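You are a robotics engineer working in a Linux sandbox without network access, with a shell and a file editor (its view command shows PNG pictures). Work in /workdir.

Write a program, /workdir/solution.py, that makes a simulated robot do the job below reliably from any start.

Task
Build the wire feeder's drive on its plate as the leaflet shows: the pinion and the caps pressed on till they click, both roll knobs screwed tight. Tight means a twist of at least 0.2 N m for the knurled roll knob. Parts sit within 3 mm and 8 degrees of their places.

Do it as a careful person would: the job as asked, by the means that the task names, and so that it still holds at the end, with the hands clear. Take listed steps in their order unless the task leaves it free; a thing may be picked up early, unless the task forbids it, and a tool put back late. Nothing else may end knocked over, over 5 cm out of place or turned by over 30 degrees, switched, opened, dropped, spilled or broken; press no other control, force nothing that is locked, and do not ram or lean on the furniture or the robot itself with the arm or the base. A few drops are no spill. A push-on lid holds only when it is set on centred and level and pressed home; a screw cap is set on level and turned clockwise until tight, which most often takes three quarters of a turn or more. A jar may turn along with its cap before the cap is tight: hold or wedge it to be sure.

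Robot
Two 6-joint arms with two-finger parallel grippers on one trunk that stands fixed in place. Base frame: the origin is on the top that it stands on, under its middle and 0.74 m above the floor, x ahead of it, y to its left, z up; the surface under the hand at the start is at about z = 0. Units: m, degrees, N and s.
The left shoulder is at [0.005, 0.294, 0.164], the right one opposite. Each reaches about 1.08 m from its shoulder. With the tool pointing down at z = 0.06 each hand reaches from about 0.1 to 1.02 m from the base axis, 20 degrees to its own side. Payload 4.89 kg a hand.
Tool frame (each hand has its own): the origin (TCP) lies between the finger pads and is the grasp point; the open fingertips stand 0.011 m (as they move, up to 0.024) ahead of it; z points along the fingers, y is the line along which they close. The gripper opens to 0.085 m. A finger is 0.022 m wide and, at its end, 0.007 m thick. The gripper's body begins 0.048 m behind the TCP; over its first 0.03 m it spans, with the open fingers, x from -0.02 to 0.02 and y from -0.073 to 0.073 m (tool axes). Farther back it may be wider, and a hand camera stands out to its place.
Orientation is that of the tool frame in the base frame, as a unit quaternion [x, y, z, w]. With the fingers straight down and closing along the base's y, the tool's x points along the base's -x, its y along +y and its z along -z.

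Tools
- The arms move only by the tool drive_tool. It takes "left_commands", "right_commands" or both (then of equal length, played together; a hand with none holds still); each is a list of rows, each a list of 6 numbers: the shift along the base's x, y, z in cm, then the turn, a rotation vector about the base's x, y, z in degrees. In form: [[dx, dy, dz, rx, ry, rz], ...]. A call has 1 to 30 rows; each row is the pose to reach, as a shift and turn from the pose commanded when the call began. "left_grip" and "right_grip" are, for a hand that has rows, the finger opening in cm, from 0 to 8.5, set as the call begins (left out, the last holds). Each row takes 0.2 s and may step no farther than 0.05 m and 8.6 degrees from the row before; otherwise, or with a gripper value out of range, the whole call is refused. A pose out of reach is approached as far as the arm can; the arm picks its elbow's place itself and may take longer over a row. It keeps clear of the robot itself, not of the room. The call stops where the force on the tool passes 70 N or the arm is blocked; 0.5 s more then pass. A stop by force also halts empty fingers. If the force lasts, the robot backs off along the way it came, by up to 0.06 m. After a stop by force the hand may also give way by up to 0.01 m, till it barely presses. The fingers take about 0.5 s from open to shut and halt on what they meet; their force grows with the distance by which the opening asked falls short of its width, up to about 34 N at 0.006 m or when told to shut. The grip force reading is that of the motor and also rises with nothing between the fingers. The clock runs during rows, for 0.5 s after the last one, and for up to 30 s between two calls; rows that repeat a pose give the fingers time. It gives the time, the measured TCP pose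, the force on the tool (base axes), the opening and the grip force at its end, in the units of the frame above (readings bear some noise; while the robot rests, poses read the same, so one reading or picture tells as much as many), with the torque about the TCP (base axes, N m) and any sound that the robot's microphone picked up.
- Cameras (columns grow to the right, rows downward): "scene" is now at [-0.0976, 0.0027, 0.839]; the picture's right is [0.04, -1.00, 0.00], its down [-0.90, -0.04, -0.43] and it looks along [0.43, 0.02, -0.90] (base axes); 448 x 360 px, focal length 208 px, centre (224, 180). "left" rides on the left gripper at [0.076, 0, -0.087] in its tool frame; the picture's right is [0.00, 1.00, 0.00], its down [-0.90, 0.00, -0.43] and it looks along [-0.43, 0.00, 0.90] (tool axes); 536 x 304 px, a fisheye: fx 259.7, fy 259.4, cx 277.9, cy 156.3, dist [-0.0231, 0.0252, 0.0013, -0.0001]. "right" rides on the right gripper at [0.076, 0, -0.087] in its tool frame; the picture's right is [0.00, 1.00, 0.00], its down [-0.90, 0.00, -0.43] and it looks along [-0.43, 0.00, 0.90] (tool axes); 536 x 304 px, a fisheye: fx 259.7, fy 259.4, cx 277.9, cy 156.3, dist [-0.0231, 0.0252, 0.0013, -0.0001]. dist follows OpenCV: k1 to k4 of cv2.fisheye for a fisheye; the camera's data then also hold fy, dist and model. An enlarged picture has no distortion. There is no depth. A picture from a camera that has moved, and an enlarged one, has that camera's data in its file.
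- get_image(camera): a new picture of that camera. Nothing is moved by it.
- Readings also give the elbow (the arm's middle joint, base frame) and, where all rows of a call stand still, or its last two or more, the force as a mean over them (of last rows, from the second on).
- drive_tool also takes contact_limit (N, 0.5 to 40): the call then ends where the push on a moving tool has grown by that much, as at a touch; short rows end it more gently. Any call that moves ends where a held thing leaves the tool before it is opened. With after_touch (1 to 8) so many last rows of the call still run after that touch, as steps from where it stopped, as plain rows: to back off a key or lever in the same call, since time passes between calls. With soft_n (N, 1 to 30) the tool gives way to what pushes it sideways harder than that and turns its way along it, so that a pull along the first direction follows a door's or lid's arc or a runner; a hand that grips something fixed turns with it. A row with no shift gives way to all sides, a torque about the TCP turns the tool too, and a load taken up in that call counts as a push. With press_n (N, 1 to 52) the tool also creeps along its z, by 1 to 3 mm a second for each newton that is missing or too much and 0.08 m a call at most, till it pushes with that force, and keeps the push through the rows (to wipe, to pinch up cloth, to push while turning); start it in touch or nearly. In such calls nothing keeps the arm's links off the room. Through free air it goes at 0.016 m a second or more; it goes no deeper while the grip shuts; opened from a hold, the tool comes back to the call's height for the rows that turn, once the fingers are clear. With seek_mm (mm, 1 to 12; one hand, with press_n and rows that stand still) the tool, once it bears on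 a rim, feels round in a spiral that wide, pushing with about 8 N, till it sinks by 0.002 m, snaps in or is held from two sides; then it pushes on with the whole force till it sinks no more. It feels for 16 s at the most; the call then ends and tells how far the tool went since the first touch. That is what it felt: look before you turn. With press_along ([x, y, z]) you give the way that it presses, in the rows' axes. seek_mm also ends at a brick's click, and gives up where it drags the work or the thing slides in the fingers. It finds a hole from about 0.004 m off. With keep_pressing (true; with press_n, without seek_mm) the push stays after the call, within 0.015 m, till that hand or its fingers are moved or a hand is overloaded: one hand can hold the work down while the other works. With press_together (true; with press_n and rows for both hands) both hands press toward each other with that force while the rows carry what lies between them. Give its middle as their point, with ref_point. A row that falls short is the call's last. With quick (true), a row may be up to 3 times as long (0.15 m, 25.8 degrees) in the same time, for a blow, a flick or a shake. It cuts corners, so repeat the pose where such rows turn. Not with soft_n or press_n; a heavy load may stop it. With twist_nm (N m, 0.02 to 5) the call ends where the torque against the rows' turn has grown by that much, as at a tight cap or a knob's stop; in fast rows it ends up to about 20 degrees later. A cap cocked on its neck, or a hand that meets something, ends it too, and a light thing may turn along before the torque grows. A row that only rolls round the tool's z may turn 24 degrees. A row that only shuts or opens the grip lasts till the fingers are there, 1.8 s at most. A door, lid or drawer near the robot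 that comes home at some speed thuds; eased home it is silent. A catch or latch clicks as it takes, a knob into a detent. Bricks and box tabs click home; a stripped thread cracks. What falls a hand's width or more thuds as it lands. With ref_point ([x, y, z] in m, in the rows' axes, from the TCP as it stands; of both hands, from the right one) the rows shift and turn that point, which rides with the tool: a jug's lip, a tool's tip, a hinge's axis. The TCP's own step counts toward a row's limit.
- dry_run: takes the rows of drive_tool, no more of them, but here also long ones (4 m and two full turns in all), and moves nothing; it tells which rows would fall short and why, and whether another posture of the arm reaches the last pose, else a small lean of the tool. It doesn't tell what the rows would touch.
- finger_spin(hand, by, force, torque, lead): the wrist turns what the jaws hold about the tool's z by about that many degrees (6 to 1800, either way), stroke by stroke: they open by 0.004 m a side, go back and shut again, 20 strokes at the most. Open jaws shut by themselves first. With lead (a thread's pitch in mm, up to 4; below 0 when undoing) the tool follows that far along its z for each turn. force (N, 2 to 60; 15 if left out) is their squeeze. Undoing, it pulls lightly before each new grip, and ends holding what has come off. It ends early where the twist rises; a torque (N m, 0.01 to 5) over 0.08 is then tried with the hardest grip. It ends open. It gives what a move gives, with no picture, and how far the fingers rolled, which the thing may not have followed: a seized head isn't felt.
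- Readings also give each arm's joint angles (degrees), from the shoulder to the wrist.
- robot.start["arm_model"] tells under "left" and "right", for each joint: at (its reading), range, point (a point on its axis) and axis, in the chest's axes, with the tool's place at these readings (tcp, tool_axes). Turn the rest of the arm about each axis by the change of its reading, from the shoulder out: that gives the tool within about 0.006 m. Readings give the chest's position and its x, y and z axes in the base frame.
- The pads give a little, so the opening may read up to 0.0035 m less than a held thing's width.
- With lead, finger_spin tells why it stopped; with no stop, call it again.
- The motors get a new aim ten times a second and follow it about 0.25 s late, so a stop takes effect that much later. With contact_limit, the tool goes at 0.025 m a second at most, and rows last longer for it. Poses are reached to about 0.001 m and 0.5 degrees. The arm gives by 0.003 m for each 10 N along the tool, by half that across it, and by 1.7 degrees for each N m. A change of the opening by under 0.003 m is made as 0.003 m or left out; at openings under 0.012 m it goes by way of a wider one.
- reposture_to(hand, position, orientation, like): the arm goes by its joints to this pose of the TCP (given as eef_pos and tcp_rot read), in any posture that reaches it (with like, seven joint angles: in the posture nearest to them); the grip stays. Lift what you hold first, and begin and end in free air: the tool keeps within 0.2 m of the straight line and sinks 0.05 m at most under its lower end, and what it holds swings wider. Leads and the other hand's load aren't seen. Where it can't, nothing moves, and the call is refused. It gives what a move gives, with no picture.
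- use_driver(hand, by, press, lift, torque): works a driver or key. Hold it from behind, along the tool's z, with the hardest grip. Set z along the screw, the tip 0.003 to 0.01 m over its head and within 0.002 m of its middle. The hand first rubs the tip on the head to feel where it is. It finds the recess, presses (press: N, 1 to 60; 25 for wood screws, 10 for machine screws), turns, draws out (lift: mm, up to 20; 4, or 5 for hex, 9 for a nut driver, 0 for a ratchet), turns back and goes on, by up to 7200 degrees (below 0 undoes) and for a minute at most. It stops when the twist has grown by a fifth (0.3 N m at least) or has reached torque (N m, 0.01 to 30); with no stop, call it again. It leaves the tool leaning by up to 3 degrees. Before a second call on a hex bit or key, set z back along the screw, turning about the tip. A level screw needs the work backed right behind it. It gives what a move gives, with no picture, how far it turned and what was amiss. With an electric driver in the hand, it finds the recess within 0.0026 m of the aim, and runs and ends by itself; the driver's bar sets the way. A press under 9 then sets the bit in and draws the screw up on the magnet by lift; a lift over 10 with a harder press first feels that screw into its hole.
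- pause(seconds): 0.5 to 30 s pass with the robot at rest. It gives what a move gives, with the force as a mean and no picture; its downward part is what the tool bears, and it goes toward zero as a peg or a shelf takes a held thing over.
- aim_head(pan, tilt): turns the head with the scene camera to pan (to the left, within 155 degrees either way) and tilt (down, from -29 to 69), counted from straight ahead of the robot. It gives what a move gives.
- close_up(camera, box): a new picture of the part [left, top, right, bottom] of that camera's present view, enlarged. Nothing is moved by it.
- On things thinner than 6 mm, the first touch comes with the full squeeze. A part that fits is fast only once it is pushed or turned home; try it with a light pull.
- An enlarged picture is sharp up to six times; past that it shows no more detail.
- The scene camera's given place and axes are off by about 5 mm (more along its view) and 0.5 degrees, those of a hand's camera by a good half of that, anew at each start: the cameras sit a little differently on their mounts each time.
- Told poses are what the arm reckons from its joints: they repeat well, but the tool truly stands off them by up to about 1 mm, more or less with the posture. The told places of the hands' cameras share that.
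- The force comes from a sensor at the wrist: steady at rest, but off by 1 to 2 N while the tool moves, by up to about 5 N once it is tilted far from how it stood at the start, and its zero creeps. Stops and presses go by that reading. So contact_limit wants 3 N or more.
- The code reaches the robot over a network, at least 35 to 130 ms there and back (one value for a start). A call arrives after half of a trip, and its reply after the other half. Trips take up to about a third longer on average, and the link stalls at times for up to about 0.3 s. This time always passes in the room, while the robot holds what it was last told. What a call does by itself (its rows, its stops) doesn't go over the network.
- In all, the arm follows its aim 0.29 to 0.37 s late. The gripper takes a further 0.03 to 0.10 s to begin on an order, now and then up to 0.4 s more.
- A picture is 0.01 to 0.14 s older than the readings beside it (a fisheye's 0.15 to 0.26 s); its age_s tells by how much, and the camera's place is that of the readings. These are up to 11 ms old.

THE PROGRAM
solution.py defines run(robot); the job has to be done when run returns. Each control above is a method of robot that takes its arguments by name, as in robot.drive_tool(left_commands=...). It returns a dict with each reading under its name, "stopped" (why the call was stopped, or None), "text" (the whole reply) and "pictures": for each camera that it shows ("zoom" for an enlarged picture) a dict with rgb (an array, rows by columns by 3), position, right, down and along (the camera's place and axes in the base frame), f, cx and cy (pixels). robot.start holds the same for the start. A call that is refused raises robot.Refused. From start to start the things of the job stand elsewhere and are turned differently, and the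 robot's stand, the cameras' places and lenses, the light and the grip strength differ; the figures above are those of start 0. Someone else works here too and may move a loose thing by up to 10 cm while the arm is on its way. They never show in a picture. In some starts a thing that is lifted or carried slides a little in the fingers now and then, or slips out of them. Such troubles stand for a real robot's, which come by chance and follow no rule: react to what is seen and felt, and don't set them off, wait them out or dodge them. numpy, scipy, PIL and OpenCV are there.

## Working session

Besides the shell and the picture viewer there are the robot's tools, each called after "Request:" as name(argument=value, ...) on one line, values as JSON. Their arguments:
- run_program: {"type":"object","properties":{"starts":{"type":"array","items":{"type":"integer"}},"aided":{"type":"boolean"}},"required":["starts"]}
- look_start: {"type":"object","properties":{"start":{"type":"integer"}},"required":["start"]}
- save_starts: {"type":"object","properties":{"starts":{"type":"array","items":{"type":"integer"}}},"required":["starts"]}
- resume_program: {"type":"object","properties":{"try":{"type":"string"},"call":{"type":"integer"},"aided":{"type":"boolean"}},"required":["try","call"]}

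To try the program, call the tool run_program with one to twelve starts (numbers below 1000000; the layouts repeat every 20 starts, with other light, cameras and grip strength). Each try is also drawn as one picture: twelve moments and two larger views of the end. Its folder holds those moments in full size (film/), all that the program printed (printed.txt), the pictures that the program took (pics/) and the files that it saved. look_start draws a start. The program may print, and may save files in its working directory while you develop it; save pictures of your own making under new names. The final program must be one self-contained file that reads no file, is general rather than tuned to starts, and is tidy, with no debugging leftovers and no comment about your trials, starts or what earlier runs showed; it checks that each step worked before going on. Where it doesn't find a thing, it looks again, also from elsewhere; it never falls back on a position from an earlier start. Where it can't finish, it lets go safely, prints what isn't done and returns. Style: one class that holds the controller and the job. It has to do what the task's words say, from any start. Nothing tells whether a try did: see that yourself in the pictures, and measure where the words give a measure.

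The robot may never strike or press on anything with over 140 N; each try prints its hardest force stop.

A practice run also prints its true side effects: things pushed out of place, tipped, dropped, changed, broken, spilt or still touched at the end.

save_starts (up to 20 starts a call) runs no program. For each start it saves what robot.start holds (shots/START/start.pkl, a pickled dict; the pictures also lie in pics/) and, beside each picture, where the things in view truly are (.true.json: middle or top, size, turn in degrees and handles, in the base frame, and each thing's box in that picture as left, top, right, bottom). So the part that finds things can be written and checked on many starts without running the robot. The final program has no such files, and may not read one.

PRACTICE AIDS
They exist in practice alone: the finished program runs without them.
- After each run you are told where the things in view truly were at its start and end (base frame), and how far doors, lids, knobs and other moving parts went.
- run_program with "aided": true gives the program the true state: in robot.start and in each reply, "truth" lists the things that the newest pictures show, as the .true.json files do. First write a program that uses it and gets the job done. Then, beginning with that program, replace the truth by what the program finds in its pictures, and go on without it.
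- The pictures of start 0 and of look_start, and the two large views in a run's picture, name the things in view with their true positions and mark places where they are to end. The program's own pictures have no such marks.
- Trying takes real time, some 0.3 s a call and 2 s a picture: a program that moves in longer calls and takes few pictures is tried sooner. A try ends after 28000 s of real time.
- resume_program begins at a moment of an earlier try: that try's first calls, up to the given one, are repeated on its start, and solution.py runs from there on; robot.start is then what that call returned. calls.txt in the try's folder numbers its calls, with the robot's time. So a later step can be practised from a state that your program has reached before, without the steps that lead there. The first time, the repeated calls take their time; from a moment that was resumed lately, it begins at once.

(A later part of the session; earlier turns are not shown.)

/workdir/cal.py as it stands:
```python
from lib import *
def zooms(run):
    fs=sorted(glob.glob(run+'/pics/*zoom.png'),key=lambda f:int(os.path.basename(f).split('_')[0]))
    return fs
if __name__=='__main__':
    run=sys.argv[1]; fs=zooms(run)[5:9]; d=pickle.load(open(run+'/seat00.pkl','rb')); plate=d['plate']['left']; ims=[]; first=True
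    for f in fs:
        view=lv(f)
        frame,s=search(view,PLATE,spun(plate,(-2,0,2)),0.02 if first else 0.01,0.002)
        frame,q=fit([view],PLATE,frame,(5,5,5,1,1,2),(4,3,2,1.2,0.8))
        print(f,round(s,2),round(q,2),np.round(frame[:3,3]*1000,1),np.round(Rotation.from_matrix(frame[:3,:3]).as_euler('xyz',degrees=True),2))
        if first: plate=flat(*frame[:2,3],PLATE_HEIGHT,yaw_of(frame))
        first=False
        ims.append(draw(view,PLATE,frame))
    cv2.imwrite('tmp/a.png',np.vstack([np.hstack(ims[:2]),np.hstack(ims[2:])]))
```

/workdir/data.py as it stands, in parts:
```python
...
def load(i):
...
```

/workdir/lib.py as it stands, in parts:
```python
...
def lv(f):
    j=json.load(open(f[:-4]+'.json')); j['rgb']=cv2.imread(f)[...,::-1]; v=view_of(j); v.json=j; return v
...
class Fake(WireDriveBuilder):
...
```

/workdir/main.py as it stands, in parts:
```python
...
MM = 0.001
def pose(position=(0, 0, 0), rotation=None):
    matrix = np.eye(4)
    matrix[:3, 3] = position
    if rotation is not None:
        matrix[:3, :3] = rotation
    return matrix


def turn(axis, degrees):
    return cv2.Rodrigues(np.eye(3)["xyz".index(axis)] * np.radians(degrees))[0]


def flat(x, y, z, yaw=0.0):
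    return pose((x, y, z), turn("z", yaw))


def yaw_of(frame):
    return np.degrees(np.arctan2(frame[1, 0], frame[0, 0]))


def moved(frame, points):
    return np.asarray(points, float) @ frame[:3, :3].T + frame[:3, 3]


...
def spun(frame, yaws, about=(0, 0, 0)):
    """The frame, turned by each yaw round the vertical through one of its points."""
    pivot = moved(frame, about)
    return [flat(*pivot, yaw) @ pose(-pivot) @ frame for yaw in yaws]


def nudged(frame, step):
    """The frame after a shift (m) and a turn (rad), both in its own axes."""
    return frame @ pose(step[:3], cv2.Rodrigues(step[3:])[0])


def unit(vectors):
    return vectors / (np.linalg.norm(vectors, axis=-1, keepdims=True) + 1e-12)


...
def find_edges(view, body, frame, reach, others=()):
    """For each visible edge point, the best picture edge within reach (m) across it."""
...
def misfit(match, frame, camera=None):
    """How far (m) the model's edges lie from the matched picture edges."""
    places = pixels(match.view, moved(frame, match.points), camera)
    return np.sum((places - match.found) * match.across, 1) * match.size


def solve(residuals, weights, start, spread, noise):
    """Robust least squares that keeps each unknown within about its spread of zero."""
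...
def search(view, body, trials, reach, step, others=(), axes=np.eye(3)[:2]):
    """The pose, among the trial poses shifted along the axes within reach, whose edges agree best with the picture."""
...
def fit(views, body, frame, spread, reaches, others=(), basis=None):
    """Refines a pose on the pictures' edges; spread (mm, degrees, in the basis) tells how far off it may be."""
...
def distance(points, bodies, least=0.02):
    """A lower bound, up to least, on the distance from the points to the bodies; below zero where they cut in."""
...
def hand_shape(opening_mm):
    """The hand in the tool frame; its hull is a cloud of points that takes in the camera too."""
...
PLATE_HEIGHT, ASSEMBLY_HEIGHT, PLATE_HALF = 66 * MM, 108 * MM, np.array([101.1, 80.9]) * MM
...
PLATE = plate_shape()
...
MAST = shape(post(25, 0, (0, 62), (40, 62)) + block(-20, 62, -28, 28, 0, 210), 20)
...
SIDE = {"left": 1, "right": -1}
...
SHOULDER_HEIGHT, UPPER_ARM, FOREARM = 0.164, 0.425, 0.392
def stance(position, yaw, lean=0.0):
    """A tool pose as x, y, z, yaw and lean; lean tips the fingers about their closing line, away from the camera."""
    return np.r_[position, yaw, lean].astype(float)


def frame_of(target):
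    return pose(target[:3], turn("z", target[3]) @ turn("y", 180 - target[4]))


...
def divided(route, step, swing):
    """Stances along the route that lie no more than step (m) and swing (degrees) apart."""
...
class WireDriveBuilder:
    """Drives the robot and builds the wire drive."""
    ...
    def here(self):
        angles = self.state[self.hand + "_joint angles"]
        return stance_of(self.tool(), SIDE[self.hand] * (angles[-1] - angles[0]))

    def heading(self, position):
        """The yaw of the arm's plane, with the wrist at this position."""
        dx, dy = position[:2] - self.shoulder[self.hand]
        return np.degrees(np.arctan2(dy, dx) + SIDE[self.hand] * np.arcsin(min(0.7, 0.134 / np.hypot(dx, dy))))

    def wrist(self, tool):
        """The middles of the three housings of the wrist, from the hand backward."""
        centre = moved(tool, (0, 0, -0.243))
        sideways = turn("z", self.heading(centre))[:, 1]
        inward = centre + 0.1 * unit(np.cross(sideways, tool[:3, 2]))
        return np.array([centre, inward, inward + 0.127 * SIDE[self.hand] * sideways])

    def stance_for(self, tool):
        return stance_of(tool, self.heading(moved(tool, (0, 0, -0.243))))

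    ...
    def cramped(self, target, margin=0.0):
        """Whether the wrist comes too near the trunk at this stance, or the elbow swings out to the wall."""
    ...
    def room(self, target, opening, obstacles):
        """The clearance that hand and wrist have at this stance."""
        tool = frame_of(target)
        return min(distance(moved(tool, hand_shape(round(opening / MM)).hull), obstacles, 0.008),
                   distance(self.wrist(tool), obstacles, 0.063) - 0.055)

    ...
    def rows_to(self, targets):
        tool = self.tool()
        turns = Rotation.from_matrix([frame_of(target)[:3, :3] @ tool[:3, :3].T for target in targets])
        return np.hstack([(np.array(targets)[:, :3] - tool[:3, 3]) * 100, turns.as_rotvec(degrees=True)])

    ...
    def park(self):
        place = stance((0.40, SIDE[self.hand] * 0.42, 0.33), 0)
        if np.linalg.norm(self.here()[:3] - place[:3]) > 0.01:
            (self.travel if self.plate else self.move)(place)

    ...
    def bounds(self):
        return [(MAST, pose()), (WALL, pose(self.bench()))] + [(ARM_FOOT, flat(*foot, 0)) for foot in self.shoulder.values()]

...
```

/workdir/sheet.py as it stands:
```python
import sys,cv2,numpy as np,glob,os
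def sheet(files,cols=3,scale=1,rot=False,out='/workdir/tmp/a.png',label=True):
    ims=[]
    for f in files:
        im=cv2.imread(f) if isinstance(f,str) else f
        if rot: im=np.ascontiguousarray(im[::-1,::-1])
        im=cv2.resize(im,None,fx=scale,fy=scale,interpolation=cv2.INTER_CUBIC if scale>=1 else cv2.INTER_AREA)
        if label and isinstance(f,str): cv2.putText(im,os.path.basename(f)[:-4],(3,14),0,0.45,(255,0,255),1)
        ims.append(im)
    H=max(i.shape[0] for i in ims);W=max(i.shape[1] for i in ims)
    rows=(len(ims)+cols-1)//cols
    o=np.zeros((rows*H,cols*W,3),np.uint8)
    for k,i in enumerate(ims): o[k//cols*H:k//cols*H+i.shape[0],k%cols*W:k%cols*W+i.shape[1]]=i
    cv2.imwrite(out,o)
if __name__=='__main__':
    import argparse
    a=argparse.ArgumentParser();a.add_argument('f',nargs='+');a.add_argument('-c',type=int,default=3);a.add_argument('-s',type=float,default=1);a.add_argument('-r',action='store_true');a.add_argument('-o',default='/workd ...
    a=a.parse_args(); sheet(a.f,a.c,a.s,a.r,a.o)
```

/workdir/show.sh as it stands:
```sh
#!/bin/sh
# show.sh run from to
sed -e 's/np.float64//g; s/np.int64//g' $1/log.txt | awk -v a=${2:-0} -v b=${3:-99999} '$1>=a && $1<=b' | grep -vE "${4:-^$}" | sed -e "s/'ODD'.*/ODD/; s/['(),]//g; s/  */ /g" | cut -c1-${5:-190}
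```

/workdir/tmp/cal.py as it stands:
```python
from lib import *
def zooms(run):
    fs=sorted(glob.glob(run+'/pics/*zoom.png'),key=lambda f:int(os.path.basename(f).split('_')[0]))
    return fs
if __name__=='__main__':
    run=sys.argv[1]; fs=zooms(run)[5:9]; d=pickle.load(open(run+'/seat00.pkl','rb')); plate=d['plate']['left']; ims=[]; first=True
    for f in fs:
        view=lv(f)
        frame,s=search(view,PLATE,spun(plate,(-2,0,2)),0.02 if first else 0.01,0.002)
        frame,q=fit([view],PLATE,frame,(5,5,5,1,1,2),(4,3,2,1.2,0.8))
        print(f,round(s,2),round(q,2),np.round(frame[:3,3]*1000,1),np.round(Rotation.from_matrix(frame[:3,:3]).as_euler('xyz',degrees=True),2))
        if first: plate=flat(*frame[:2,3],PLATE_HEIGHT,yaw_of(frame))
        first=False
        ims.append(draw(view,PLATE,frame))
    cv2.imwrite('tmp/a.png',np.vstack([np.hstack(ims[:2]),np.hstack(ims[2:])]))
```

View /workdir/tmp/a.png

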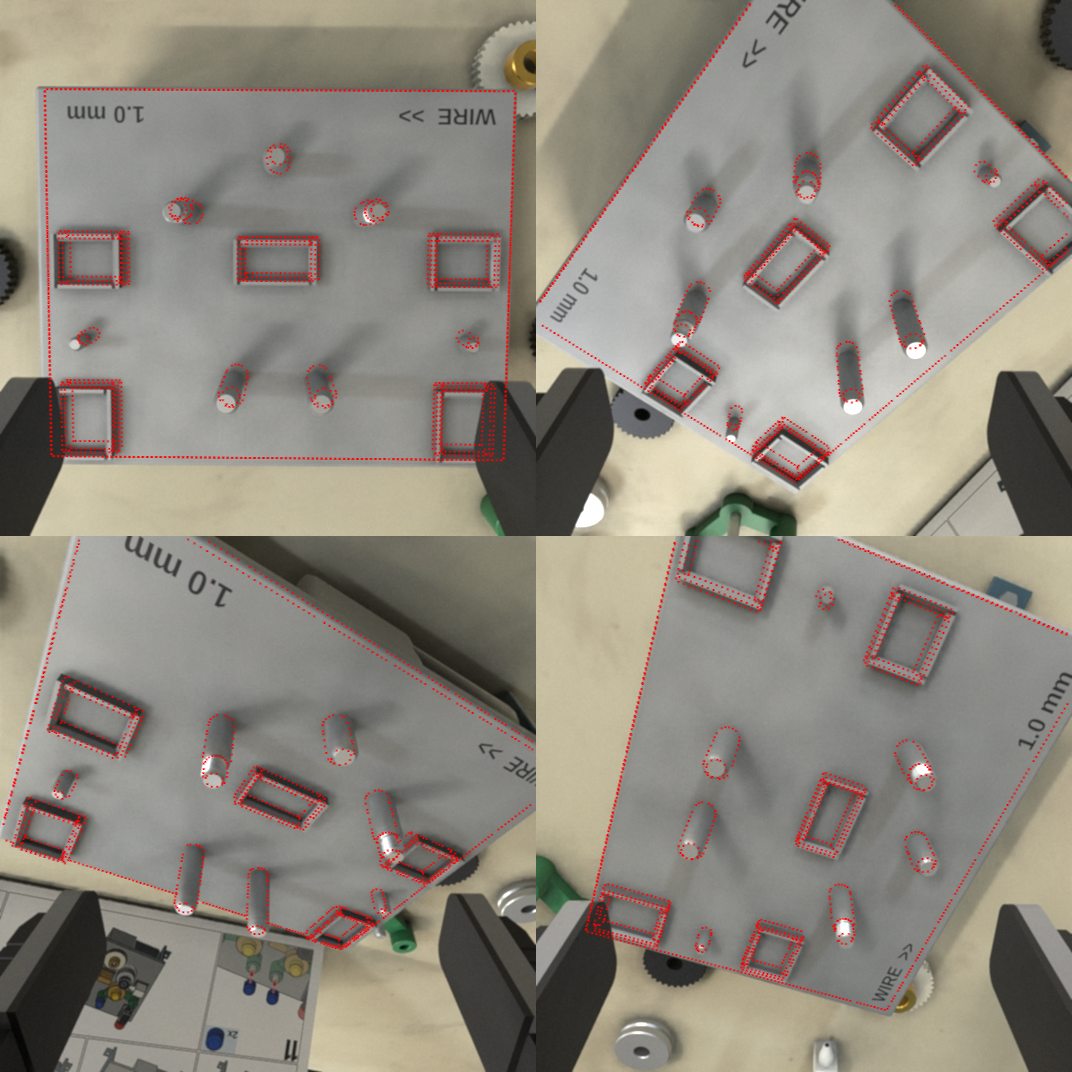

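```bash
cd /workdir && cat > tmp/cal2.py <<'E'
from cal import *
def fit_plate(view, frame):
    for depth, yaw, reach, step in ((0.004, 2, 0.02, 0.002), (0.0012, 0.7, 0.003, 0.0008)):
        trials = [pose(view.frame[:3, 2] * depth * n) @ trial for n in range(-4, 5) for trial in spun(frame, (-yaw, 0, yaw))]
        frame, _ = search(view, PLATE, trials, reach, step)
    return fit([view], PLATE, frame, (5, 5, 5, 1, 1, 2), (2, 1.5, 1.2, 0.8))
def joint(views,matches,plate,focal=0.0):
    def residuals(values):
        frame, mount, sways = nudged(plate, values[:6]), values[6:12], values[13:].reshape(-1, 6)
        out=[]
        for match, view, sway in zip(matches, views, sways):
            f0=view.focal; view.focal=f0*(1+values[12]); out.append(misfit(match, frame, nudged(nudged(view.frame, mount), sway))); view.focal=f0
        return np.concatenate(out)
    spread = np.r_[0.01, 0.01, 0.002, 0.002, 0.002, 0.05, 0.004,0.004,0.008, [0.008] * 3, focal+1e-8, ([0.0002] * 3 + [0.0004] * 3) * len(views)]
    values, weights = np.zeros(len(spread)), np.concatenate([match.weight for match in matches])
    for noise in (3, 1, 0.3, 0.15):
        values = solve(residuals, weights, values, spread, noise * MM)
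    return nudged(plate,values[:6]),values,np.mean(weights*(np.abs(residuals(values))<0.25*MM))
for run in sorted(glob.glob('runs/02[125]*')):
    d=pickle.load(open(run+'/seat00.pkl','rb'))
    for hand,fs in (('left',zooms(run)[1:5]),('right',zooms(run)[5:9])):
        plate=d['plate']['left']; views=[];matches=[];qs=[]; t=time.time()
        for f in fs:
            view=lv(f); frame,q=fit_plate(view,plate); qs.append(round(q,2)); views.append(view); matches.append(find_edges(view,PLATE,frame,0.7*MM))
        p,v,g=joint(views,matches,flat(*plate[:2,3],PLATE_HEIGHT,yaw_of(plate))); p2,v2,g2=joint(views,matches,plate,0.02)
        print(run[5:],hand[0],qs,np.round(p[:3,3]*1000,1),round(yaw_of(p),2),np.round(v[6:9]*1000,1),'was',np.round(d['mount_error'][hand][:3]*1000,1),'g %.2f | f %.4f g %.2f'%(g,v2[12],g2),'%.1fs'%(time.time()-t))
E
python tmp/cal2.py
```

```text
021_start1 l [0.66, 0.71, 0.75, 0.64] [ 3.178e+02 -1.000e-01  6.550e+01] -89.9 [-0.7 -1.8  6.3] was [-0.7 -1.7  6.2] g 0.60 | f -0.0016 g 0.60 1.9s
021_start1 r [0.58, 0.72, 0.69, 0.6] [318.6   1.1  66.4] -89.74 [-2.5 -1.5  0.2] was [-2.4 -1.5  0.2] g 0.55 | f 0.0007 g 0.55 1.9s
021_start14 l [0.57, 0.68, 0.75, 0.64] [317.7  -0.5  65.6] -89.96 [-0.6 -2.3  7.3] was [-0.5 -1.6  6.2] g 0.57 | f 0.0005 g 0.57 1.8s
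021_start14 r [0.63, 0.75, 0.71, 0.62] [318.9   0.7  66.8] -89.99 [ 0.1 -0.6  1.7] was [ 0.1 -0.6  1.7] g 0.60 | f -0.0004 g 0.60 1.9s
021_start6 l [0.63, 0.72, 0.76, 0.63] [3.177e+02 2.000e-01 6.560e+01] -89.93 [ 1.1 -0.6  5.1] was [ 1.1 -0.5  5.1] g 0.60 | f -0.0031 g 0.60 1.9s
021_start6 r [0.58, 0.72, 0.71, 0.58] [319.4   1.2  65.6] -89.94 [ 0.8 -0.9 -2.5] was [ 0.8 -0.9 -2.5] g 0.55 | f -0.0041 g 0.56 1.9s
021_start9 l [0.55, 0.62, 0.72, 0.66] [3.189e+02 1.000e-01 6.610e+01] -89.98 [-1.5  1.   1.9] was [-1.4  1.   1.9] g 0.51 | f 0.0036 g 0.50 1.9s
021_start9 r [0.56, 0.72, 0.69, 0.6] [317.9  -0.8  66.2] -89.92 [0.9 0.  1.6] was [0.8 0.  1.6] g 0.51 | f 0.0029 g 0.51 2.0s
022_start10 l [0.61, 0.72, 0.77, 0.64] [319.4  -0.4  66.2] -90.06 [-1.8 -1.7  4.8] was [-1.8 -1.7  4.8] g 0.58 | f -0.0017 g 0.58 1.9s
022_start10 r [0.58, 0.73, 0.7, 0.58] [317.9  -1.   66.3] -90.05 [ 1.6 -1.2  6.6] was [ 1.6 -1.2  6.5] g 0.52 | f 0.0046 g 0.52 2.0s
022_start17 l [0.59, 0.67, 0.77, 0.64] [318.7   0.8  65.7] -89.84 [-0.4 -0.5 -2.1] was [-0.4 -0.5 -2.1] g 0.56 | f -0.0023 g 0.57 2.0s
022_start17 r [0.56, 0.7, 0.67, 0.57] [318.6  -1.8  66.4] -90.23 [ 0.2 -2.   6.2] was [ 0.3 -1.8  6.2] g 0.51 | f 0.0009 g 0.51 2.0s
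022_start2 l [0.62, 0.71, 0.76, 0.64] [ 317.6 -100.3   65.9] -89.89 [1.4 0.5 3.1] was [1.4 0.5 3.1] g 0.58 | f -0.0033 g 0.59 1.9s
022_start2 r [0.64, 0.76, 0.71, 0.63] [318.2 -99.9  66.2] -89.87 [-0.3  2.  -0.4] was [-0.3  2.  -0.4] g 0.59 | f 0.0026 g 0.59 1.9s
022_start8 l [0.6, 0.69, 0.75, 0.63] [318.7   0.5  65.6] -89.82 [-0.7 -2.2 -1.5] was [-0.7 -2.2 -1.5] g 0.56 | f -0.0015 g 0.57 2.1s
022_start8 r [0.56, 0.72, 0.69, 0.57] [318.2  -0.9  66.4] -89.81 [1.2 0.3 3.5] was [1.2 0.3 3.5] g 0.52 | f 0.0026 g 0.52 2.1s
025_start102 l [0.6, 0.68, 0.74, 0.65] [ 317.4 -100.5   66.1] -90.03 [ 2.1 -0.9  2.2] was [ 2.1 -0.9  2.1] g 0.56 | f -0.0026 g 0.57 1.8s
025_start102 r [0.59, 0.7, 0.66, 0.62] [318.4 -98.4  67. ] -89.9 [ 0.2 -2.1  4. ] was [ 0.2 -2.1  4. ] g 0.53 | f -0.0034 g 0.53 1.7s
025_start110 l [0.59, 0.71, 0.75, 0.63] [3.192e+02 2.000e-01 6.590e+01] -89.84 [2.2 3.6 0.8] was [2.1 3.6 0.8] g 0.55 | f -0.0036 g 0.55 1.7s
025_start110 r [0.56, 0.73, 0.71, 0.56] [318.5  -0.6  66.3] -89.81 [ 0.2 -3.2 -3.3] was [ 0.2 -3.3 -3.2] g 0.53 | f 0.0017 g 0.53 2.0s
025_start116 l [0.6, 0.68, 0.75, 0.61] [3.19e+02 2.00e-01 6.58e+01] -89.97 [1.  0.5 1.1] was [1.  0.5 1.1] g 0.56 | f -0.0005 g 0.56 1.9s
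025_start116 r [0.52, 0.67, 0.66, 0.52] [317.8  -0.4  66.2] -90.18 [-0.9  2.4 -1.8] was [-0.9  2.4 -1.8] g 0.48 | f 0.0001 g 0.48 1.7s
025_start119 l [0.66, 0.73, 0.76, 0.66] [ 3.176e+02 -1.000e-01  6.620e+01] -89.86 [1.6 0.1 0.9] was [1.6 0.1 0.9] g 0.61 | f 0.0010 g 0.61 1.6s
025_start119 r [0.6, 0.71, 0.71, 0.59] [319.4   0.7  66.3] -89.88 [ 0.9 -2.2  7.5] was [2.7 1.6 3.5] g 0.54 | f 0.0013 g 0.54 1.9s
```

```bash
cd /workdir && ./show.sh runs/025_start116 1184 1243 "let_go|reaches" 220 | head -50;  grep -n "SEAT 1[89]" runs/025_start102/log.txt; ./show.sh runs/025_start102 1400 1900 "let_go|reaches|observe|look_at|find|feel_down" 200 | head -70
```

```text
1184.5 1470 SEAT 18 left pivot cap
1193.1 1478 observe o92 2 guesses []
1193.1 1478 look_at right [155.1 -369.0 7.0] [233.7 -326.6 157.4 28.4 -44.9] True
1193.1 1478 find pivot cap [154.8 -369.1 7.0] tilt 0.0 score 0.85 truth None
1193.1 1478 plan_fitting none
1193.1 1496 plan_moving [168.6 -361.1 22.2 30.0 -60.0] -5.6 0.017 0.01 cpu 4.0
1202.1 1500 locate pick o93 q 0.91 shift [-1.0 -0.2 0.0] yaw -0.0 tilt 0.0 truth None
1206.6 1503 feel_down -1.5 0.0271
1211.3 1507 !! pick RuntimeError it is caught on something
1213.5 1510 look_at right [153.7 -370.3 24.1] [168.7 -361.7 34.1 29.7 -60.0] False
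1213.5 1510 recover 
1218.0 1514 !! travel RuntimeError the hand was held up on its way
1218.0 1514 !! survey RuntimeError the hand was held up on its way
1218.0 1514 !! find RuntimeError the hand was held up on its way
1223.4 1518 observe o94 1 guesses []
1223.4 1518 look_at right [360.2 -199.9 309.9] [350.9 -206.5 180.8 36.0 -11.9] True
1223.4 1518 recover 
1228.4 1524 observe o95 1 guesses []
1228.4 1525 observe o96 1 guesses []
1228.4 1526 observe o97 1 guesses []
1228.4 1527 observe o98 1 guesses []
1228.4 1528 observe o99 1 guesses []
1228.4 1528 observe o100 1 guesses []
1228.4 1529 observe o101 1 guesses []
1228.4 1530 observe o102 1 guesses []
1235.5 1537 observe o103 1 guesses []
1235.5 1537 look_at right [317.9 49.6 66.3] [336.7 84.3 262.7 61.0 -28.2] True
1238.7 1543 observe o104 1 guesses []
1238.7 1543 look_at right [317.6 -50.4 66.2] [311.2 -58.4 266.7 55.1 -11.9] True
1242.6 1549 observe o105 2 guesses [0.82 0.77 0.83 0.52]
1242.6 1549 look_at right [200.0 -320.4 0.0] [232.5 -297.3 177.0 35.3 -28.0] True
1242.6 1549 survey 2 [] cpu 4.0
375:1401.7  1796 SEAT 18 left pivot cap
828:1845.3  2432 SEAT 19 right pivot cap
1400.6 1795 locate seated o108 q 0.90 shift [-0.1 -0.1 1.0] yaw 0.0 tilt 0.1 truth [0.9 0.8 -0.0] 0 None
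1400.6 1795 seated True
1401.7 1796 SEAT 18 left pivot cap
1411.8 1806 plan_fitting none
1411.8 1820 plan_moving [181.9 -457.1 24.7 -20.0 -50.0] -4.3 0.017 0.01 cpu 3.7
1419.9 1825 locate pick o110 q 0.92 shift [-0.2 -0.1 0.0] yaw -0.0 tilt 0.0 truth None
1429.9 1837 !! pick RuntimeError it is caught on something
1432.2 1841 recover 
1437.4 1848 !! travel RuntimeError the hand was held up on its way
1437.4 1848 !! survey RuntimeError the hand was held up on its way
1442.7 1853 recover 
1467.9 1889 survey 2 [] cpu 3.6
1476.1 1902 examine pivot cap [169.6 -452.0 7.0] tilt 0.0 score 0.95 truth None cpu 1.6
1476.1 1902 plan_fitting none
1476.1 1921 plan_moving [180.9 -452.0 25.8 -180.0 45.0] -5.0 0.017 0.01 cpu 3.6
1492.2 1935 locate pick o125 q 0.86 shift [0.3 -0.7 -0.0] yaw 0.0 tilt 0.0 truth None
1495.4 1938 !! pick RuntimeError something is in the fingers way
1496.0 1939 call drive_tool None "stopped in row 1 right hand: the arm was blocked hand on the robots body; the commanded pose is now the measured one" None None [183.8 -454.1 57.8] [1.1 -2.1 0.0] 0.0
1496.8 1939 call drive_tool None "stopped in row 2 right hand: the arm was blocked hand on the robots body; the commanded pose is now the measured one" None None [183.9 -454.0 58.0] [1.0 -1.6 0.0] 0.0
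1505.2 1950 recover 
1516.2 1967 examine pivot cap [169.9 -451.6 7.0] tilt 0.0 score 0.9 truth None cpu 1.9
1516.2 1967 plan_fitting none
1516.2 1983 plan_moving [178.3 -451.6 27.1 -180.0 37.0] -5.6 0.017 0.01 cpu 3.9
1539.3 1999 !! travel RuntimeError the hand was held up on its way
1539.3 1999 !! pick RuntimeError the hand was held up on its way
1544.8 2006 recover 
1563.7 2038 survey 2 [] cpu 3.5
1574.3 2051 examine pivot cap [169.6 -451.7 7.0] tilt 0.0 score 0.88 truth None cpu 1.7
1574.3 2051 plan_fitting none
1574.3 2066 plan_moving [178.0 -451.7 27.1 -180.0 37.0] -5.6 0.017 0.01 cpu 3.9
1597.5 2081 !! travel RuntimeError the hand was held up on its way
1597.5 2081 !! pick RuntimeError the hand was held up on its way
1603.0 2088 recover 
1621.9 2113 survey 2 [] cpu 3.7
1632.9 2127 examine pivot cap [169.7 -451.5 7.0] tilt 0.0 score 0.88 truth None cpu 1.9
1632.9 2127 plan_fitting none
1632.9 2143 plan_moving [185.4 -448.8 22.2 10.0 -60.0] -5.7 0.017 0.01 cpu 4.2
1643.8 2148 locate pick o157 q 0.91 shift [0.3 -0.8 0.0] yaw -0.0 tilt 0.0 truth None
1654.0 2158 !! pick RuntimeError it is caught on something
1656.3 2162 recover 
1661.3 2169 !! travel RuntimeError the hand was held up on its way
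1661.3 2169 !! survey RuntimeError the hand was held up on its way
1666.6 2174 recover 
1691.5 2202 survey 2 [] cpu 3.5
1699.8 2214 examine pivot cap [170.0 -449.3 7.0] tilt 0.0 score 0.95 truth None cpu 1.6
1699.8 2214 plan_fitting none
1699.8 2238 plan_moving [181.2 -449.3 25.8 -180.0 45.0] -6.5 0.017 0.01 cpu 4.4
1717.4 2249 locate pick o172 q 0.86 shift [-0.8 -0.3 0.0] yaw -0.0 tilt 0.0 truth None
1721.4 2253 !! pick RuntimeError something is in the fingers way
1724.5 2258 recover 
1732.0 2266 !! travel RuntimeError the hand was held up on its way
1732.0 2266 !! survey RuntimeError the hand was held up on its way
1737.3 2272 recover 
1762.4 2303 survey 2 [] cpu 3.8
1770.7 2314 examine pivot cap [170.3 -449.5 7.0] tilt 0.0 score 0.95 truth None cpu 1.8
1770.7 2314 plan_fitting none
1770.7 2334 plan_moving [185.3 -455.0 22.2 -20.0 -60.0] -7.1 0.017 0.01 cpu 4.3
1782.2 2338 locate pick o187 q 0.91 shift [-0.1 0.4 0.0] yaw 0.0 tilt 0.0 truth None
1790.4 2344 pick 0.0167
1790.4 2345 spare_place [463.8 -513.6 22.0 -40.0 -59.6] 0.1
1801.3 2358 set_aside [463.9 -514.1 66.9 -39.8 -59.7]
1808.5 2367 examine pivot cap [452.4 -503.0 7.0] tilt 0.0 score 0.87 truth None cpu 1.6
1808.5 2373 plan_fitting [452.4 -503.0 26.9 -30.0 0.0] 4.0 0.017 cpu 2.8
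1815.8 2378 locate pick o190 q 0.93 shift [0.2 -0.6 0.0] yaw 0.0 tilt 0.0 truth None
1824.0 2389 pick 0.0167
1831.0 2404 locate aim o191 q 0.83 shift [-0.3 0.7 1.1] yaw -0.0 tilt 0.3 truth None
1831.0 2404 aim [361.8 -81.7 118.0 23.9 0.0] 3.1
1838.8 2420 call drive_tool 30 snap None [362.7 -81.3 114.2] [-4.5 -2.2 30.4] 0.0163
1844.2 2431 locate seated o192 q 0.96 shift [0.0 -0.0 0.5] yaw -0.0 tilt 0.1 truth None
1844.2 2431 seated True
```

```bash
cd /workdir && cp main.py solution.py && cat >> solution.py <<'E'

import pickle, time
def run(robot):
    b = WireDriveBuilder(robot)
    for hand in SIDE:
        b.hand = hand; b.park()
    b.plate = {h: flat(0.318, 0, PLATE_HEIGHT, -90) for h in SIDE}
    rng = np.random.default_rng(int(robot.start['left_eef_pos'][0] * 1e4)); out = []; t0 = time.time()
    b.hand = 'right'
    while len(out) < 700:
        p = np.array([rng.uniform(0.05, 0.3), rng.uniform(-0.58, -0.05), rng.choice([0.025, 0.07, 0.12, 0.165])])
        t = b.stance_for(frame_of(stance(p, rng.uniform(-180, 180), rng.choice([0, 15, -15, 28, -28, 37, -40, 45, -50, -60]))))
        c = moved(frame_of(t), (0, 0, -0.243))
        if abs(t[3] - b.heading(c)) > 165 or np.linalg.norm(c[:2] - b.shoulder['right']) < 0.2 or b.room(t, 0.03, b.bounds()) < 0.0: continue
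        if distance(moved(frame_of(t), hand_shape(30).hull), b.bounds(), 0.1) > 0.09 and np.linalg.norm(c[:2] - b.shoulder['right']) > 0.3: continue
        far = t + np.r_[unit(c[:2] - b.shoulder['right']) * 0.15, 0.1, 0, 0]
        rows = b.rows_to([*divided([b.here(), far], 0.3, 45)[1:], t])
        for before, row in zip(rows[:-1, 3:], rows[1:, 3:]):
            row[:] = min((row + laps * unit(row) for laps in (-360, 0, 360)), key=lambda way: np.linalg.norm(way - before))
        out.append((t, len(rows), robot.dry_run(right_commands=rows.tolist())['text']))
    pickle.dump(out, open('dry.pkl', 'wb')); print(time.time() - t0)
E
```

```text
(no output)
```

Request:
run_program(starts=[16,10], aided=true)

```text
start 16: the program ran to its end; ended at 54 s after 702 calls; force stops 0; side effects: none; picture: runs/026_start16/film.png
truly, at the start (base frame, m): centre wire guide middle [0.136, -0.119, 0.014], turned -126.0 degrees; inlet wire guide middle [0.169, 0.168, 0.013], turned -51.0 degrees; outlet wire guide middle [0.256, -0.269, 0.013], turned -69.0 degrees; roll gear middle [0.416, 0.099, 0.005], turned -104.0 degrees; grooved feed roll middle [0.36, 0.23, 0.007], turned -91.0 degrees; plain pressure roll middle [0.342, 0.307, 0.007], turned -91.0 degrees; left pressure arm middle [0.434, 0.239, 0.017], turned -96.0 degrees; spring tensioner middle [0.435, 0.393, 0.012], turned -74.0 degrees; roll gear middle [0.218, -0.192, 0.005], turned -112.0 degrees; grooved feed roll middle [0.344, -0.224, 0.007], turned -90.0 degrees; plain pressure roll middle [0.33, -0.338, 0.007], turned -76.0 degrees; right pressure arm middle [0.431, -0.227, 0.017], turned -98.0 degrees; spring tensioner middle [0.319, -0.423, 0.012], turned -80.0 degrees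; motor pinion middle [0.176, 0.054, 0.011], turned -60.0 degrees; knurled roll knob middle [0.19, 0.251, 0.009], turned -52.0 degrees; axle cap middle [0.497, 0.338, 0.007], turned -105.0 degrees
truly, at the end (base frame, m): centre wire guide middle [0.136, -0.119, 0.014], turned -126.0 degrees; inlet wire guide middle [0.169, 0.168, 0.013], turned -51.0 degrees; outlet wire guide middle [0.256, -0.269, 0.013], turned -69.0 degrees; roll gear middle [0.416, 0.099, 0.005], turned -104.0 degrees; grooved feed roll middle [0.36, 0.23, 0.007], turned -91.0 degrees; plain pressure roll middle [0.342, 0.307, 0.007], turned -91.0 degrees; left pressure arm middle [0.434, 0.239, 0.017], turned -96.0 degrees; spring tensioner middle [0.435, 0.393, 0.012], turned -74.0 degrees; roll gear middle [0.218, -0.192, 0.005], turned -112.0 degrees; grooved feed roll middle [0.344, -0.224, 0.007], turned -90.0 degrees; plain pressure roll middle [0.33, -0.338, 0.007], turned -76.0 degrees; right pressure arm middle [0.431, -0.227, 0.017], turned -98.0 degrees; spring tensioner middle [0.319, -0.423, 0.012], turned -80.0 degrees; motor pinion middle [0.176, 0.054, 0.011], turned -60.0 degrees; knurled roll knob middle [0.19, 0.251, 0.009], turned -52.0 degrees; axle cap middle [0.497, 0.338, 0.007], turned -105.0 degrees
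149.64266896247864

start 10: the program ran to its end; ended at 49 s after 702 calls; force stops 0; side effects: none; picture: runs/026_start10/film.png
truly, at the start (base frame, m): centre wire guide middle [0.157, -0.061, 0.014], turned -103.0 degrees; inlet wire guide middle [0.174, 0.182, 0.013], turned -96.0 degrees; outlet wire guide middle [0.221, -0.288, 0.013], turned -97.0 degrees; roll gear middle [0.443, 0.104, 0.005], turned -99.0 degrees; grooved feed roll middle [0.335, 0.234, 0.007], turned -90.0 degrees; plain pressure roll middle [0.348, 0.32, 0.007], turned -94.0 degrees; left pressure arm middle [0.442, 0.222, 0.017], turned -62.0 degrees; spring tensioner middle [0.248, 0.438, 0.012], turned -102.0 degrees; roll gear middle [0.43, -0.064, 0.005], turned -97.0 degrees; grooved feed roll middle [0.312, -0.244, 0.007], turned -80.0 degrees; plain pressure roll middle [0.35, -0.312, 0.007], turned -120.0 degrees; right pressure arm middle [0.399, -0.161, 0.017], turned -127.0 degrees; spring tensioner middle [0.486, -0.403, 0.012], turned -115.0 degrees; motor pinion middle [0.293, 0.147, 0.011], turned -116.0 degrees; knurled roll knob middle [0.183, 0.267, 0.009], turned -70.0 degrees; axle cap middle [0.436, 0.365, 0.007], turned -56.0 degrees
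truly, at the end (base frame, m): centre wire guide middle [0.157, -0.061, 0.014], turned -103.0 degrees; inlet wire guide middle [0.174, 0.182, 0.013], turned -96.0 degrees; outlet wire guide middle [0.221, -0.288, 0.013], turned -97.0 degrees; roll gear middle [0.443, 0.104, 0.005], turned -99.0 degrees; grooved feed roll middle [0.335, 0.234, 0.007], turned -90.0 degrees; plain pressure roll middle [0.348, 0.32, 0.007], turned -94.0 degrees; left pressure arm middle [0.442, 0.222, 0.017], turned -62.0 degrees; spring tensioner middle [0.248, 0.438, 0.012], turned -102.0 degrees; roll gear middle [0.43, -0.064, 0.005], turned -97.0 degrees; grooved feed roll middle [0.312, -0.244, 0.007], turned -80.0 degrees; plain pressure roll middle [0.35, -0.312, 0.007], turned -120.0 degrees; right pressure arm middle [0.399, -0.161, 0.017], turned -127.0 degrees; spring tensioner middle [0.486, -0.403, 0.012], turned -115.0 degrees; motor pinion middle [0.293, 0.147, 0.011], turned -116.0 degrees; knurled roll knob middle [0.183, 0.267, 0.009], turned -70.0 degrees; axle cap middle [0.436, 0.365, 0.007], turned -56.0 degrees
147.13771438598633
```

```bash
cd /workdir && python - <<'E'
from lib import *
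import re,collections
D=sum((pickle.load(open(f,'rb')) for f in glob.glob('runs/026*/dry.pkl')),[])
c=collections.Counter(); ex={}
for t,n,text in D:
    k=re.sub(r'[-\d.]+','#',text)[:230]; c[k]+=1; ex[k]=(np.round(t,3).tolist(),n,text)
for k,v in c.most_common(12): print(v,ex[k][0],ex[k][1],ex[k][2][:420])
print(len(c))
E
```

```text
1094 [0.126, -0.123, 0.12, 86.404, 0.0] 3 every row is in reach
178 [0.163, -0.436, 0.165, -216.803, 28.0] 6 right hand would fall short: row 6 (row 6: the arm would meet the robot's body; short by 0.056 m and 0.0 degrees; no clear posture reaches the last pose from here; it does with the tool turned by [-21.0, 16.0, 14.0] degrees about the base axes)
49 [0.132, -0.094, 0.165, 8.142, 45.0] 3 right hand would fall short: row 2, 3 (row 2: the arm would meet the robot's body; short by 0.075 m and 6.0 degrees; another posture of the arm reaches the last pose)
31 [0.16, -0.477, 0.165, 17.406, -28.0] 2 right hand would fall short: row 2 (row 2: the arm would meet the robot's body; short by 0.023 m and 0.0 degrees; no clear posture reaches the last pose from here)
16 [0.174, -0.176, 0.12, -22.483, 45.0] 3 right hand would fall short: row 3 (row 3: the arm would meet the robot's body; short by 0.17 m and 0.0 degrees; another posture of the arm reaches the last pose)
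10 [0.174, -0.056, 0.07, -74.984, 37.0] 3 right hand would fall short: row 2 (row 2: the arm would meet the other arm; short by 0.007 m and 1.0 degrees; another posture of the arm reaches the last pose)
8 [0.195, -0.095, 0.025, 205.987, -60.0] 6 right hand would fall short: row 5, 6 (row 5: the arm would meet the robot's body; short by 0.104 m and 47.0 degrees; no clear posture reaches the last pose from here; it does with the tool turned by [9.0, -7.0, 9.0] degrees about the base axes)
6 [0.071, -0.082, 0.07, 210.243, -40.0] 6 right hand would fall short: row 4, 5, 6 (row 4: the arm would meet the robot's body; short by 0.029 m and 10.0 degrees; another posture of the arm reaches the last pose)
3 [0.225, -0.063, 0.165, 131.218, -60.0] 5 right hand would fall short: row 4, 5 (row 4: the arm would meet the other arm; short by 0.023 m and 6.0 degrees; another posture of the arm reaches the last pose)
1 [0.165, -0.433, 0.165, -233.59, 37.0] 7 right hand would fall short: row 6, 7 (row 6: joint 6 at its end (1 is at the shoulder); short by 0.002 m and 6.0 degrees; no clear posture reaches the last pose from here)
1 [0.174, -0.431, 0.12, -232.621, 28.0] 7 right hand would fall short: row 6, 7 (row 6: joint 6 at its end (1 is at the shoulder); short by 0.004 m and 9.0 degrees; no clear posture reaches the last pose from here; it does with the tool turned by [-16.0, 21.0, 14.0] degrees about the base axes)
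1 [0.128, -0.109, 0.165, -115.59, -28.0] 4 right hand would fall short: row 3 (row 3: joint 6 at its end (1 is at the shoulder); short by 0.008 m and 2.0 degrees; another posture of the arm reaches the last pose)
14
```

```bash
cd /workdir && cat > tmp/dry.py <<'E'
from lib import *
import re,collections
D=sum((pickle.load(open(f,'rb')) for f in glob.glob('runs/026*/dry.pkl')),[])
b=Fake(dict(hand='right',plate=flat(0.318,0,0.066,-90),leaflet=pose((2,0,0)),fitted=0))
b.shoulder={h:np.array(pickle.load(open('shots/0/start.pkl','rb'))['arm_model'][h]['point'][0][:2]) for h in SIDE}; print(b.shoulder)
def seg(p,a,c):
    s=np.clip((p-a)@(c-a)/((c-a)@(c-a)),0,1); return np.linalg.norm(p-a-s[:,None]*(c-a),axis=1)
def feats(t):
    tool=frame_of(t); w=b.wrist(tool); foot=np.r_[b.shoulder['right'],0]; R=turn('z',b.heading(w[0])); ahead,sw=R[:,0],R[:,1]
    out,up=(w[1]-foot)@ahead,w[1][2]-0.164; span=np.hypot(out,up)
    rise=np.arctan2(up,out)+np.arccos(min(1,(UPPER_ARM**2+span**2-FOREARM**2)/(2*UPPER_ARM*span)))
    sh=foot+(0,0,0.164); el=sh+UPPER_ARM*(np.cos(rise)*ahead+np.sin(rise)*np.array([0,0,1.]))
    hull=moved(tool,hand_shape(85).hull); f={}
    for nm,p in (('hull',hull),('w0',w[:1]),('w1',w[1:2]),('w2',w[2:])):
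        f[nm+'-col']=seg(p,foot,sh).min(); f[nm+'-sh']=seg(p,sh,sh+0.138*sw).min(); f[nm+'-up']=seg(p,sh+0.138*sw,el+0.138*sw).min()
        f[nm+'-mast']=distance(p,[(MAST,pose())],0.3)
        if nm=='hull': f[nm+'-fore']=seg(p,el+0.007*sw,w[2]).min()
    f['radius']=np.linalg.norm(w[0][:2]-foot[:2]); f['cx']=w[0][0]
    return f
X=[];Y=[];T=[]
for t,n,text in D:
    ok='every row' in text
    if ok or (f'short: row {n} (' in text and "robot's body" in text): X.append(feats(t)); Y.append(ok); T.append((t,text))
K=list(X[0]); X=np.array([[x[k] for k in K] for x in X]); Y=np.array(Y); print(len(Y),(~Y).sum())
if __name__=='__main__':
  print('cramped now: ok-but-cramped',sum(b.cramped(t) for (t,_),y in zip(T,Y) if y),'bad-and-not-cramped',sum(not b.cramped(t) for (t,_),y in zip(T,Y) if not y))
  left=np.ones(len(Y),bool)
  for it in range(6):
    best=max(((((X[:,i]<th)&~Y&left).sum()-((X[:,i]<th)&Y&left).sum(),i,th) for i in range(len(K)) for th in np.arange(0,0.3,0.002)))
    m=(X[:,best[1]]<best[2])&left; print(K[best[1]],round(best[2],3),'bad',(m&~Y).sum(),'ok',(m&Y).sum()); left&=~m
  print('left bad',(left&~Y).sum())
  for i in np.flatnonzero(left&~Y)[:14]: print(np.round(T[i][0],3),re.search('short by [\d.]+',T[i][1])[0],{k:round(x,3) for k,x in zip(K,X[i].tolist()) if x<0.11})
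E
python tmp/dry.py 2>&1 | grep -v Warn
```

```text
  for i in np.flatnonzero(left&~Y)[:14]: print(np.round(T[i][0],3),re.search('short by [\d.]+',T[i][1])[0],{k:round(x,3) for k,x in zip(K,X[i].tolist()) if x<0.11})
{'left': array([0.06, 0.42]), 'right': array([ 0.06, -0.42])}
1313 219
cramped now: ok-but-cramped 405 bad-and-not-cramped 56
hull-sh 0.08 bad 167 ok 17
w2-up 0.19 bad 15 ok 3
hull-col 0.082 bad 9 ok 0
radius 0.2 bad 0 ok 0
radius 0.2 bad 0 ok 0
radius 0.2 bad 0 ok 0
left bad 28
[  0.072  -0.165   0.165 -50.107  28.   ] short by 0.123 {'hull-mast': 0.013, 'cx': -0.001}
[  0.098  -0.302   0.07   37.562 -50.   ] short by 0.014 {'hull-col': 0.089, 'hull-sh': 0.088, 'hull-up': 0.089}
[ 7.6000e-02 -1.1600e-01  2.5000e-02  6.2371e+01  0.0000e+00] short by 0.134 {'hull-mast': 0.013, 'w0-mast': 0.088, 'cx': 0.076}
[ 1.75000e-01 -4.02000e-01  2.50000e-02 -1.41061e+02  4.50000e+01] short by 0.007 {'hull-col': 0.085, 'hull-fore': 0.109}
[  0.168  -0.356   0.07   55.161 -60.   ] short by 0.006 {'hull-col': 0.099, 'hull-fore': 0.088}
[ 1.760e-01 -3.510e-01  7.000e-02 -1.037e+02  3.700e+01] short by 0.013 {'hull-col': 0.092, 'hull-sh': 0.095, 'hull-fore': 0.107}
[ 1.47000e-01 -5.35000e-01  7.00000e-02 -1.65148e+02  4.50000e+01] short by 0.007 {'hull-col': 0.089, 'hull-sh': 0.102, 'hull-fore': 0.094}
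[ 8.00000e-02 -5.30000e-01  2.50000e-02 -2.38885e+02  4.50000e+01] short by 0.017 {'hull-col': 0.089}
[  0.075  -0.133   0.165 -43.217  15.   ] short by 0.082 {'hull-mast': 0.011, 'cx': 0.029}
[  0.184  -0.497   0.07   45.979 -60.   ] short by 0.013 {'hull-col': 0.087, 'hull-sh': 0.107, 'hull-fore': 0.042}
[  0.184  -0.464   0.07   12.785 -28.   ] short by 0.006 {'hull-col': 0.086, 'hull-sh': 0.08, 'hull-up': 0.088, 'hull-fore': 0.093}
[  0.174  -0.231   0.07  -40.701 -15.   ] short by 0.004 {'hull-sh': 0.08, 'hull-up': 0.081}
[ 7.6000e-02 -2.0400e-01  2.5000e-02 -6.2538e+01  2.8000e+01] short by 0.155 {'hull-mast': 0.018, 'w0-mast': 0.074, 'cx': 0.023}
[  0.248  -0.539   0.07   65.659 -15.   ] short by 0.006 {}
```

```bash
cd /workdir && cp tmp/dry.py dry.py && sed -i "s/    f\['radius'\]=/    f['span']=span; f['out']=out; f['body']=min(f['hull-col'],f['hull-sh'],f['hull-up']); f['radius']=/; s/re.search('short/re.search(r'short/" dry.py && python - <<'E'
from dry import *
g=lambda k:X[:,K.index(k)]
base=(g('cx')>0.1)
print('by body distance (span>0.3)')
for lo in np.arange(0.06,0.125,0.005):
    m=base&(g('body')>=lo)&(g('body')<lo+0.005)&(g('span')>0.3); print(round(lo,3),(m&Y).sum(),(m&~Y).sum(),end=' | ')
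for k,r in (('span',np.arange(0.14,0.36,0.01)),('radius',np.arange(0.2,0.3,0.01)),('w2-up',np.arange(0.14,0.28,0.01))):
    print('\nby',k)
    for lo in r:
        m=base&(g('body')>0.1)&(g(k)>=lo)&(g(k)<lo+0.01); print(round(lo,3),(m&Y).sum(),(m&~Y).sum(),end=' | ')
print()
for i in np.flatnonzero(base&(g('body')>0.1)&~Y): print(np.round(T[i][0],3).tolist(),re.search(r'short by [\d.]+',T[i][1])[0],{k:round(float(g(k)[i]),3) for k in ('span','out','radius','w2-up','hull-fore','w0-up','w1-up','body')})
E
grep -n "travel\|stopped" runs/022_start10/log.txt | head -8 | cut -c1-260
```

```text
{'left': array([0.06, 0.42]), 'right': array([ 0.06, -0.42])}
1313 219
by body distance (span>0.3)
0.06 0 0 | 0.065 0 1 | 0.07 1 1 | 0.075 0 1 | 0.08 1 0 | 0.085 3 0 | 0.09 2 0 | 0.095 1 0 | 0.1 3 0 | 0.105 2 0 | 0.11 6 0 | 0.115 2 0 | 0.12 0 0 | 
by span
0.14 4 7 | 0.15 14 1 | 0.16 39 0 | 0.17 33 0 | 0.18 44 0 | 0.19 34 0 | 0.2 45 0 | 0.21 54 0 | 0.22 40 0 | 0.23 46 0 | 0.24 39 0 | 0.25 46 0 | 0.26 47 0 | 0.27 32 0 | 0.28 49 0 | 0.29 45 0 | 0.3 32 0 | 0.31 24 0 | 0.32 27 0 | 0.33 20 0 | 0.34 12 0 | 0.35 7 0 | 
by radius
0.2 9 0 | 0.21 21 0 | 0.22 29 1 | 0.23 31 0 | 0.24 31 0 | 0.25 57 2 | 0.26 68 3 | 0.27 65 2 | 0.28 64 0 | 0.29 59 0 | 
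by w2-up
0.14 0 0 | 0.15 0 0 | 0.16 0 0 | 0.17 0 0 | 0.18 3 7 | 0.19 22 1 | 0.2 56 0 | 0.21 59 0 | 0.22 49 0 | 0.23 77 0 | 0.24 58 0 | 0.25 61 0 | 0.26 64 0 | 0.27 55 0 | 0.28 61 0 | 
[0.202, -0.519, 0.025, -132.344, 45.0] short by 0.011 {'span': 0.141, 'out': 0.127, 'radius': 0.26, 'w2-up': 0.184, 'hull-fore': 0.088, 'w0-up': 0.224, 'w1-up': 0.13, 'body': 0.104}
[0.29, -0.45, 0.025, 86.373, -40.0] short by 0.004 {'span': 0.144, 'out': 0.136, 'radius': 0.271, 'w2-up': 0.187, 'hull-fore': 0.084, 'w0-up': 0.233, 'w1-up': 0.133, 'body': 0.157}
[0.299, -0.261, 0.07, 146.466, -50.0] short by 0.004 {'span': 0.148, 'out': 0.144, 'radius': 0.275, 'w2-up': 0.189, 'hull-fore': 0.077, 'w0-up': 0.228, 'w1-up': 0.137, 'body': 0.195}
[0.248, -0.539, 0.07, 65.659, -15.0] short by 0.006 {'span': 0.15, 'out': 0.079, 'radius': 0.223, 'w2-up': 0.191, 'hull-fore': 0.118, 'w0-up': 0.226, 'w1-up': 0.138, 'body': 0.125}
[0.256, -0.248, 0.07, 149.732, -40.0] short by 0.007 {'span': 0.142, 'out': 0.122, 'radius': 0.258, 'w2-up': 0.185, 'hull-fore': 0.096, 'w0-up': 0.23, 'w1-up': 0.13, 'body': 0.174}
[0.206, -0.553, 0.025, -142.03, 37.0] short by 0.006 {'span': 0.148, 'out': 0.13, 'radius': 0.265, 'w2-up': 0.189, 'hull-fore': 0.1, 'w0-up': 0.233, 'w1-up': 0.136, 'body': 0.127}
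[0.294, -0.494, 0.025, 77.371, -28.0] short by 0.007 {'span': 0.141, 'out': 0.125, 'radius': 0.261, 'w2-up': 0.185, 'hull-fore': 0.108, 'w0-up': 0.23, 'w1-up': 0.13, 'body': 0.17}
[0.295, -0.127, 0.025, 42.799, 28.0] short by 0.011 {'span': 0.141, 'out': 0.138, 'radius': 0.264, 'w2-up': 0.184, 'hull-fore': 0.134, 'w0-up': 0.209, 'w1-up': 0.13, 'body': 0.202}
91: 277.7   273   call ('drive_tool', 10, 'stopped in row 8 (right hand): it sank and bears again, or is held from two sides; the commanded pose is now the measured one', None, None, [309.6, -78.9, 103.4], [0.5, -1.3, 1.8], 0.0159)
274: 924.5  1054   !! travel RuntimeError the hand was held up on its way
331: 931.8  1076   !! travel RuntimeError the hand was held up on its way
361: 937.6  1091   !! travel RuntimeError the hand was held up on its way
391: 943.4  1105   !! travel RuntimeError the hand was held up on its way
5016:1273.5  3653   !! travel RuntimeError the hand was held up on its way
```

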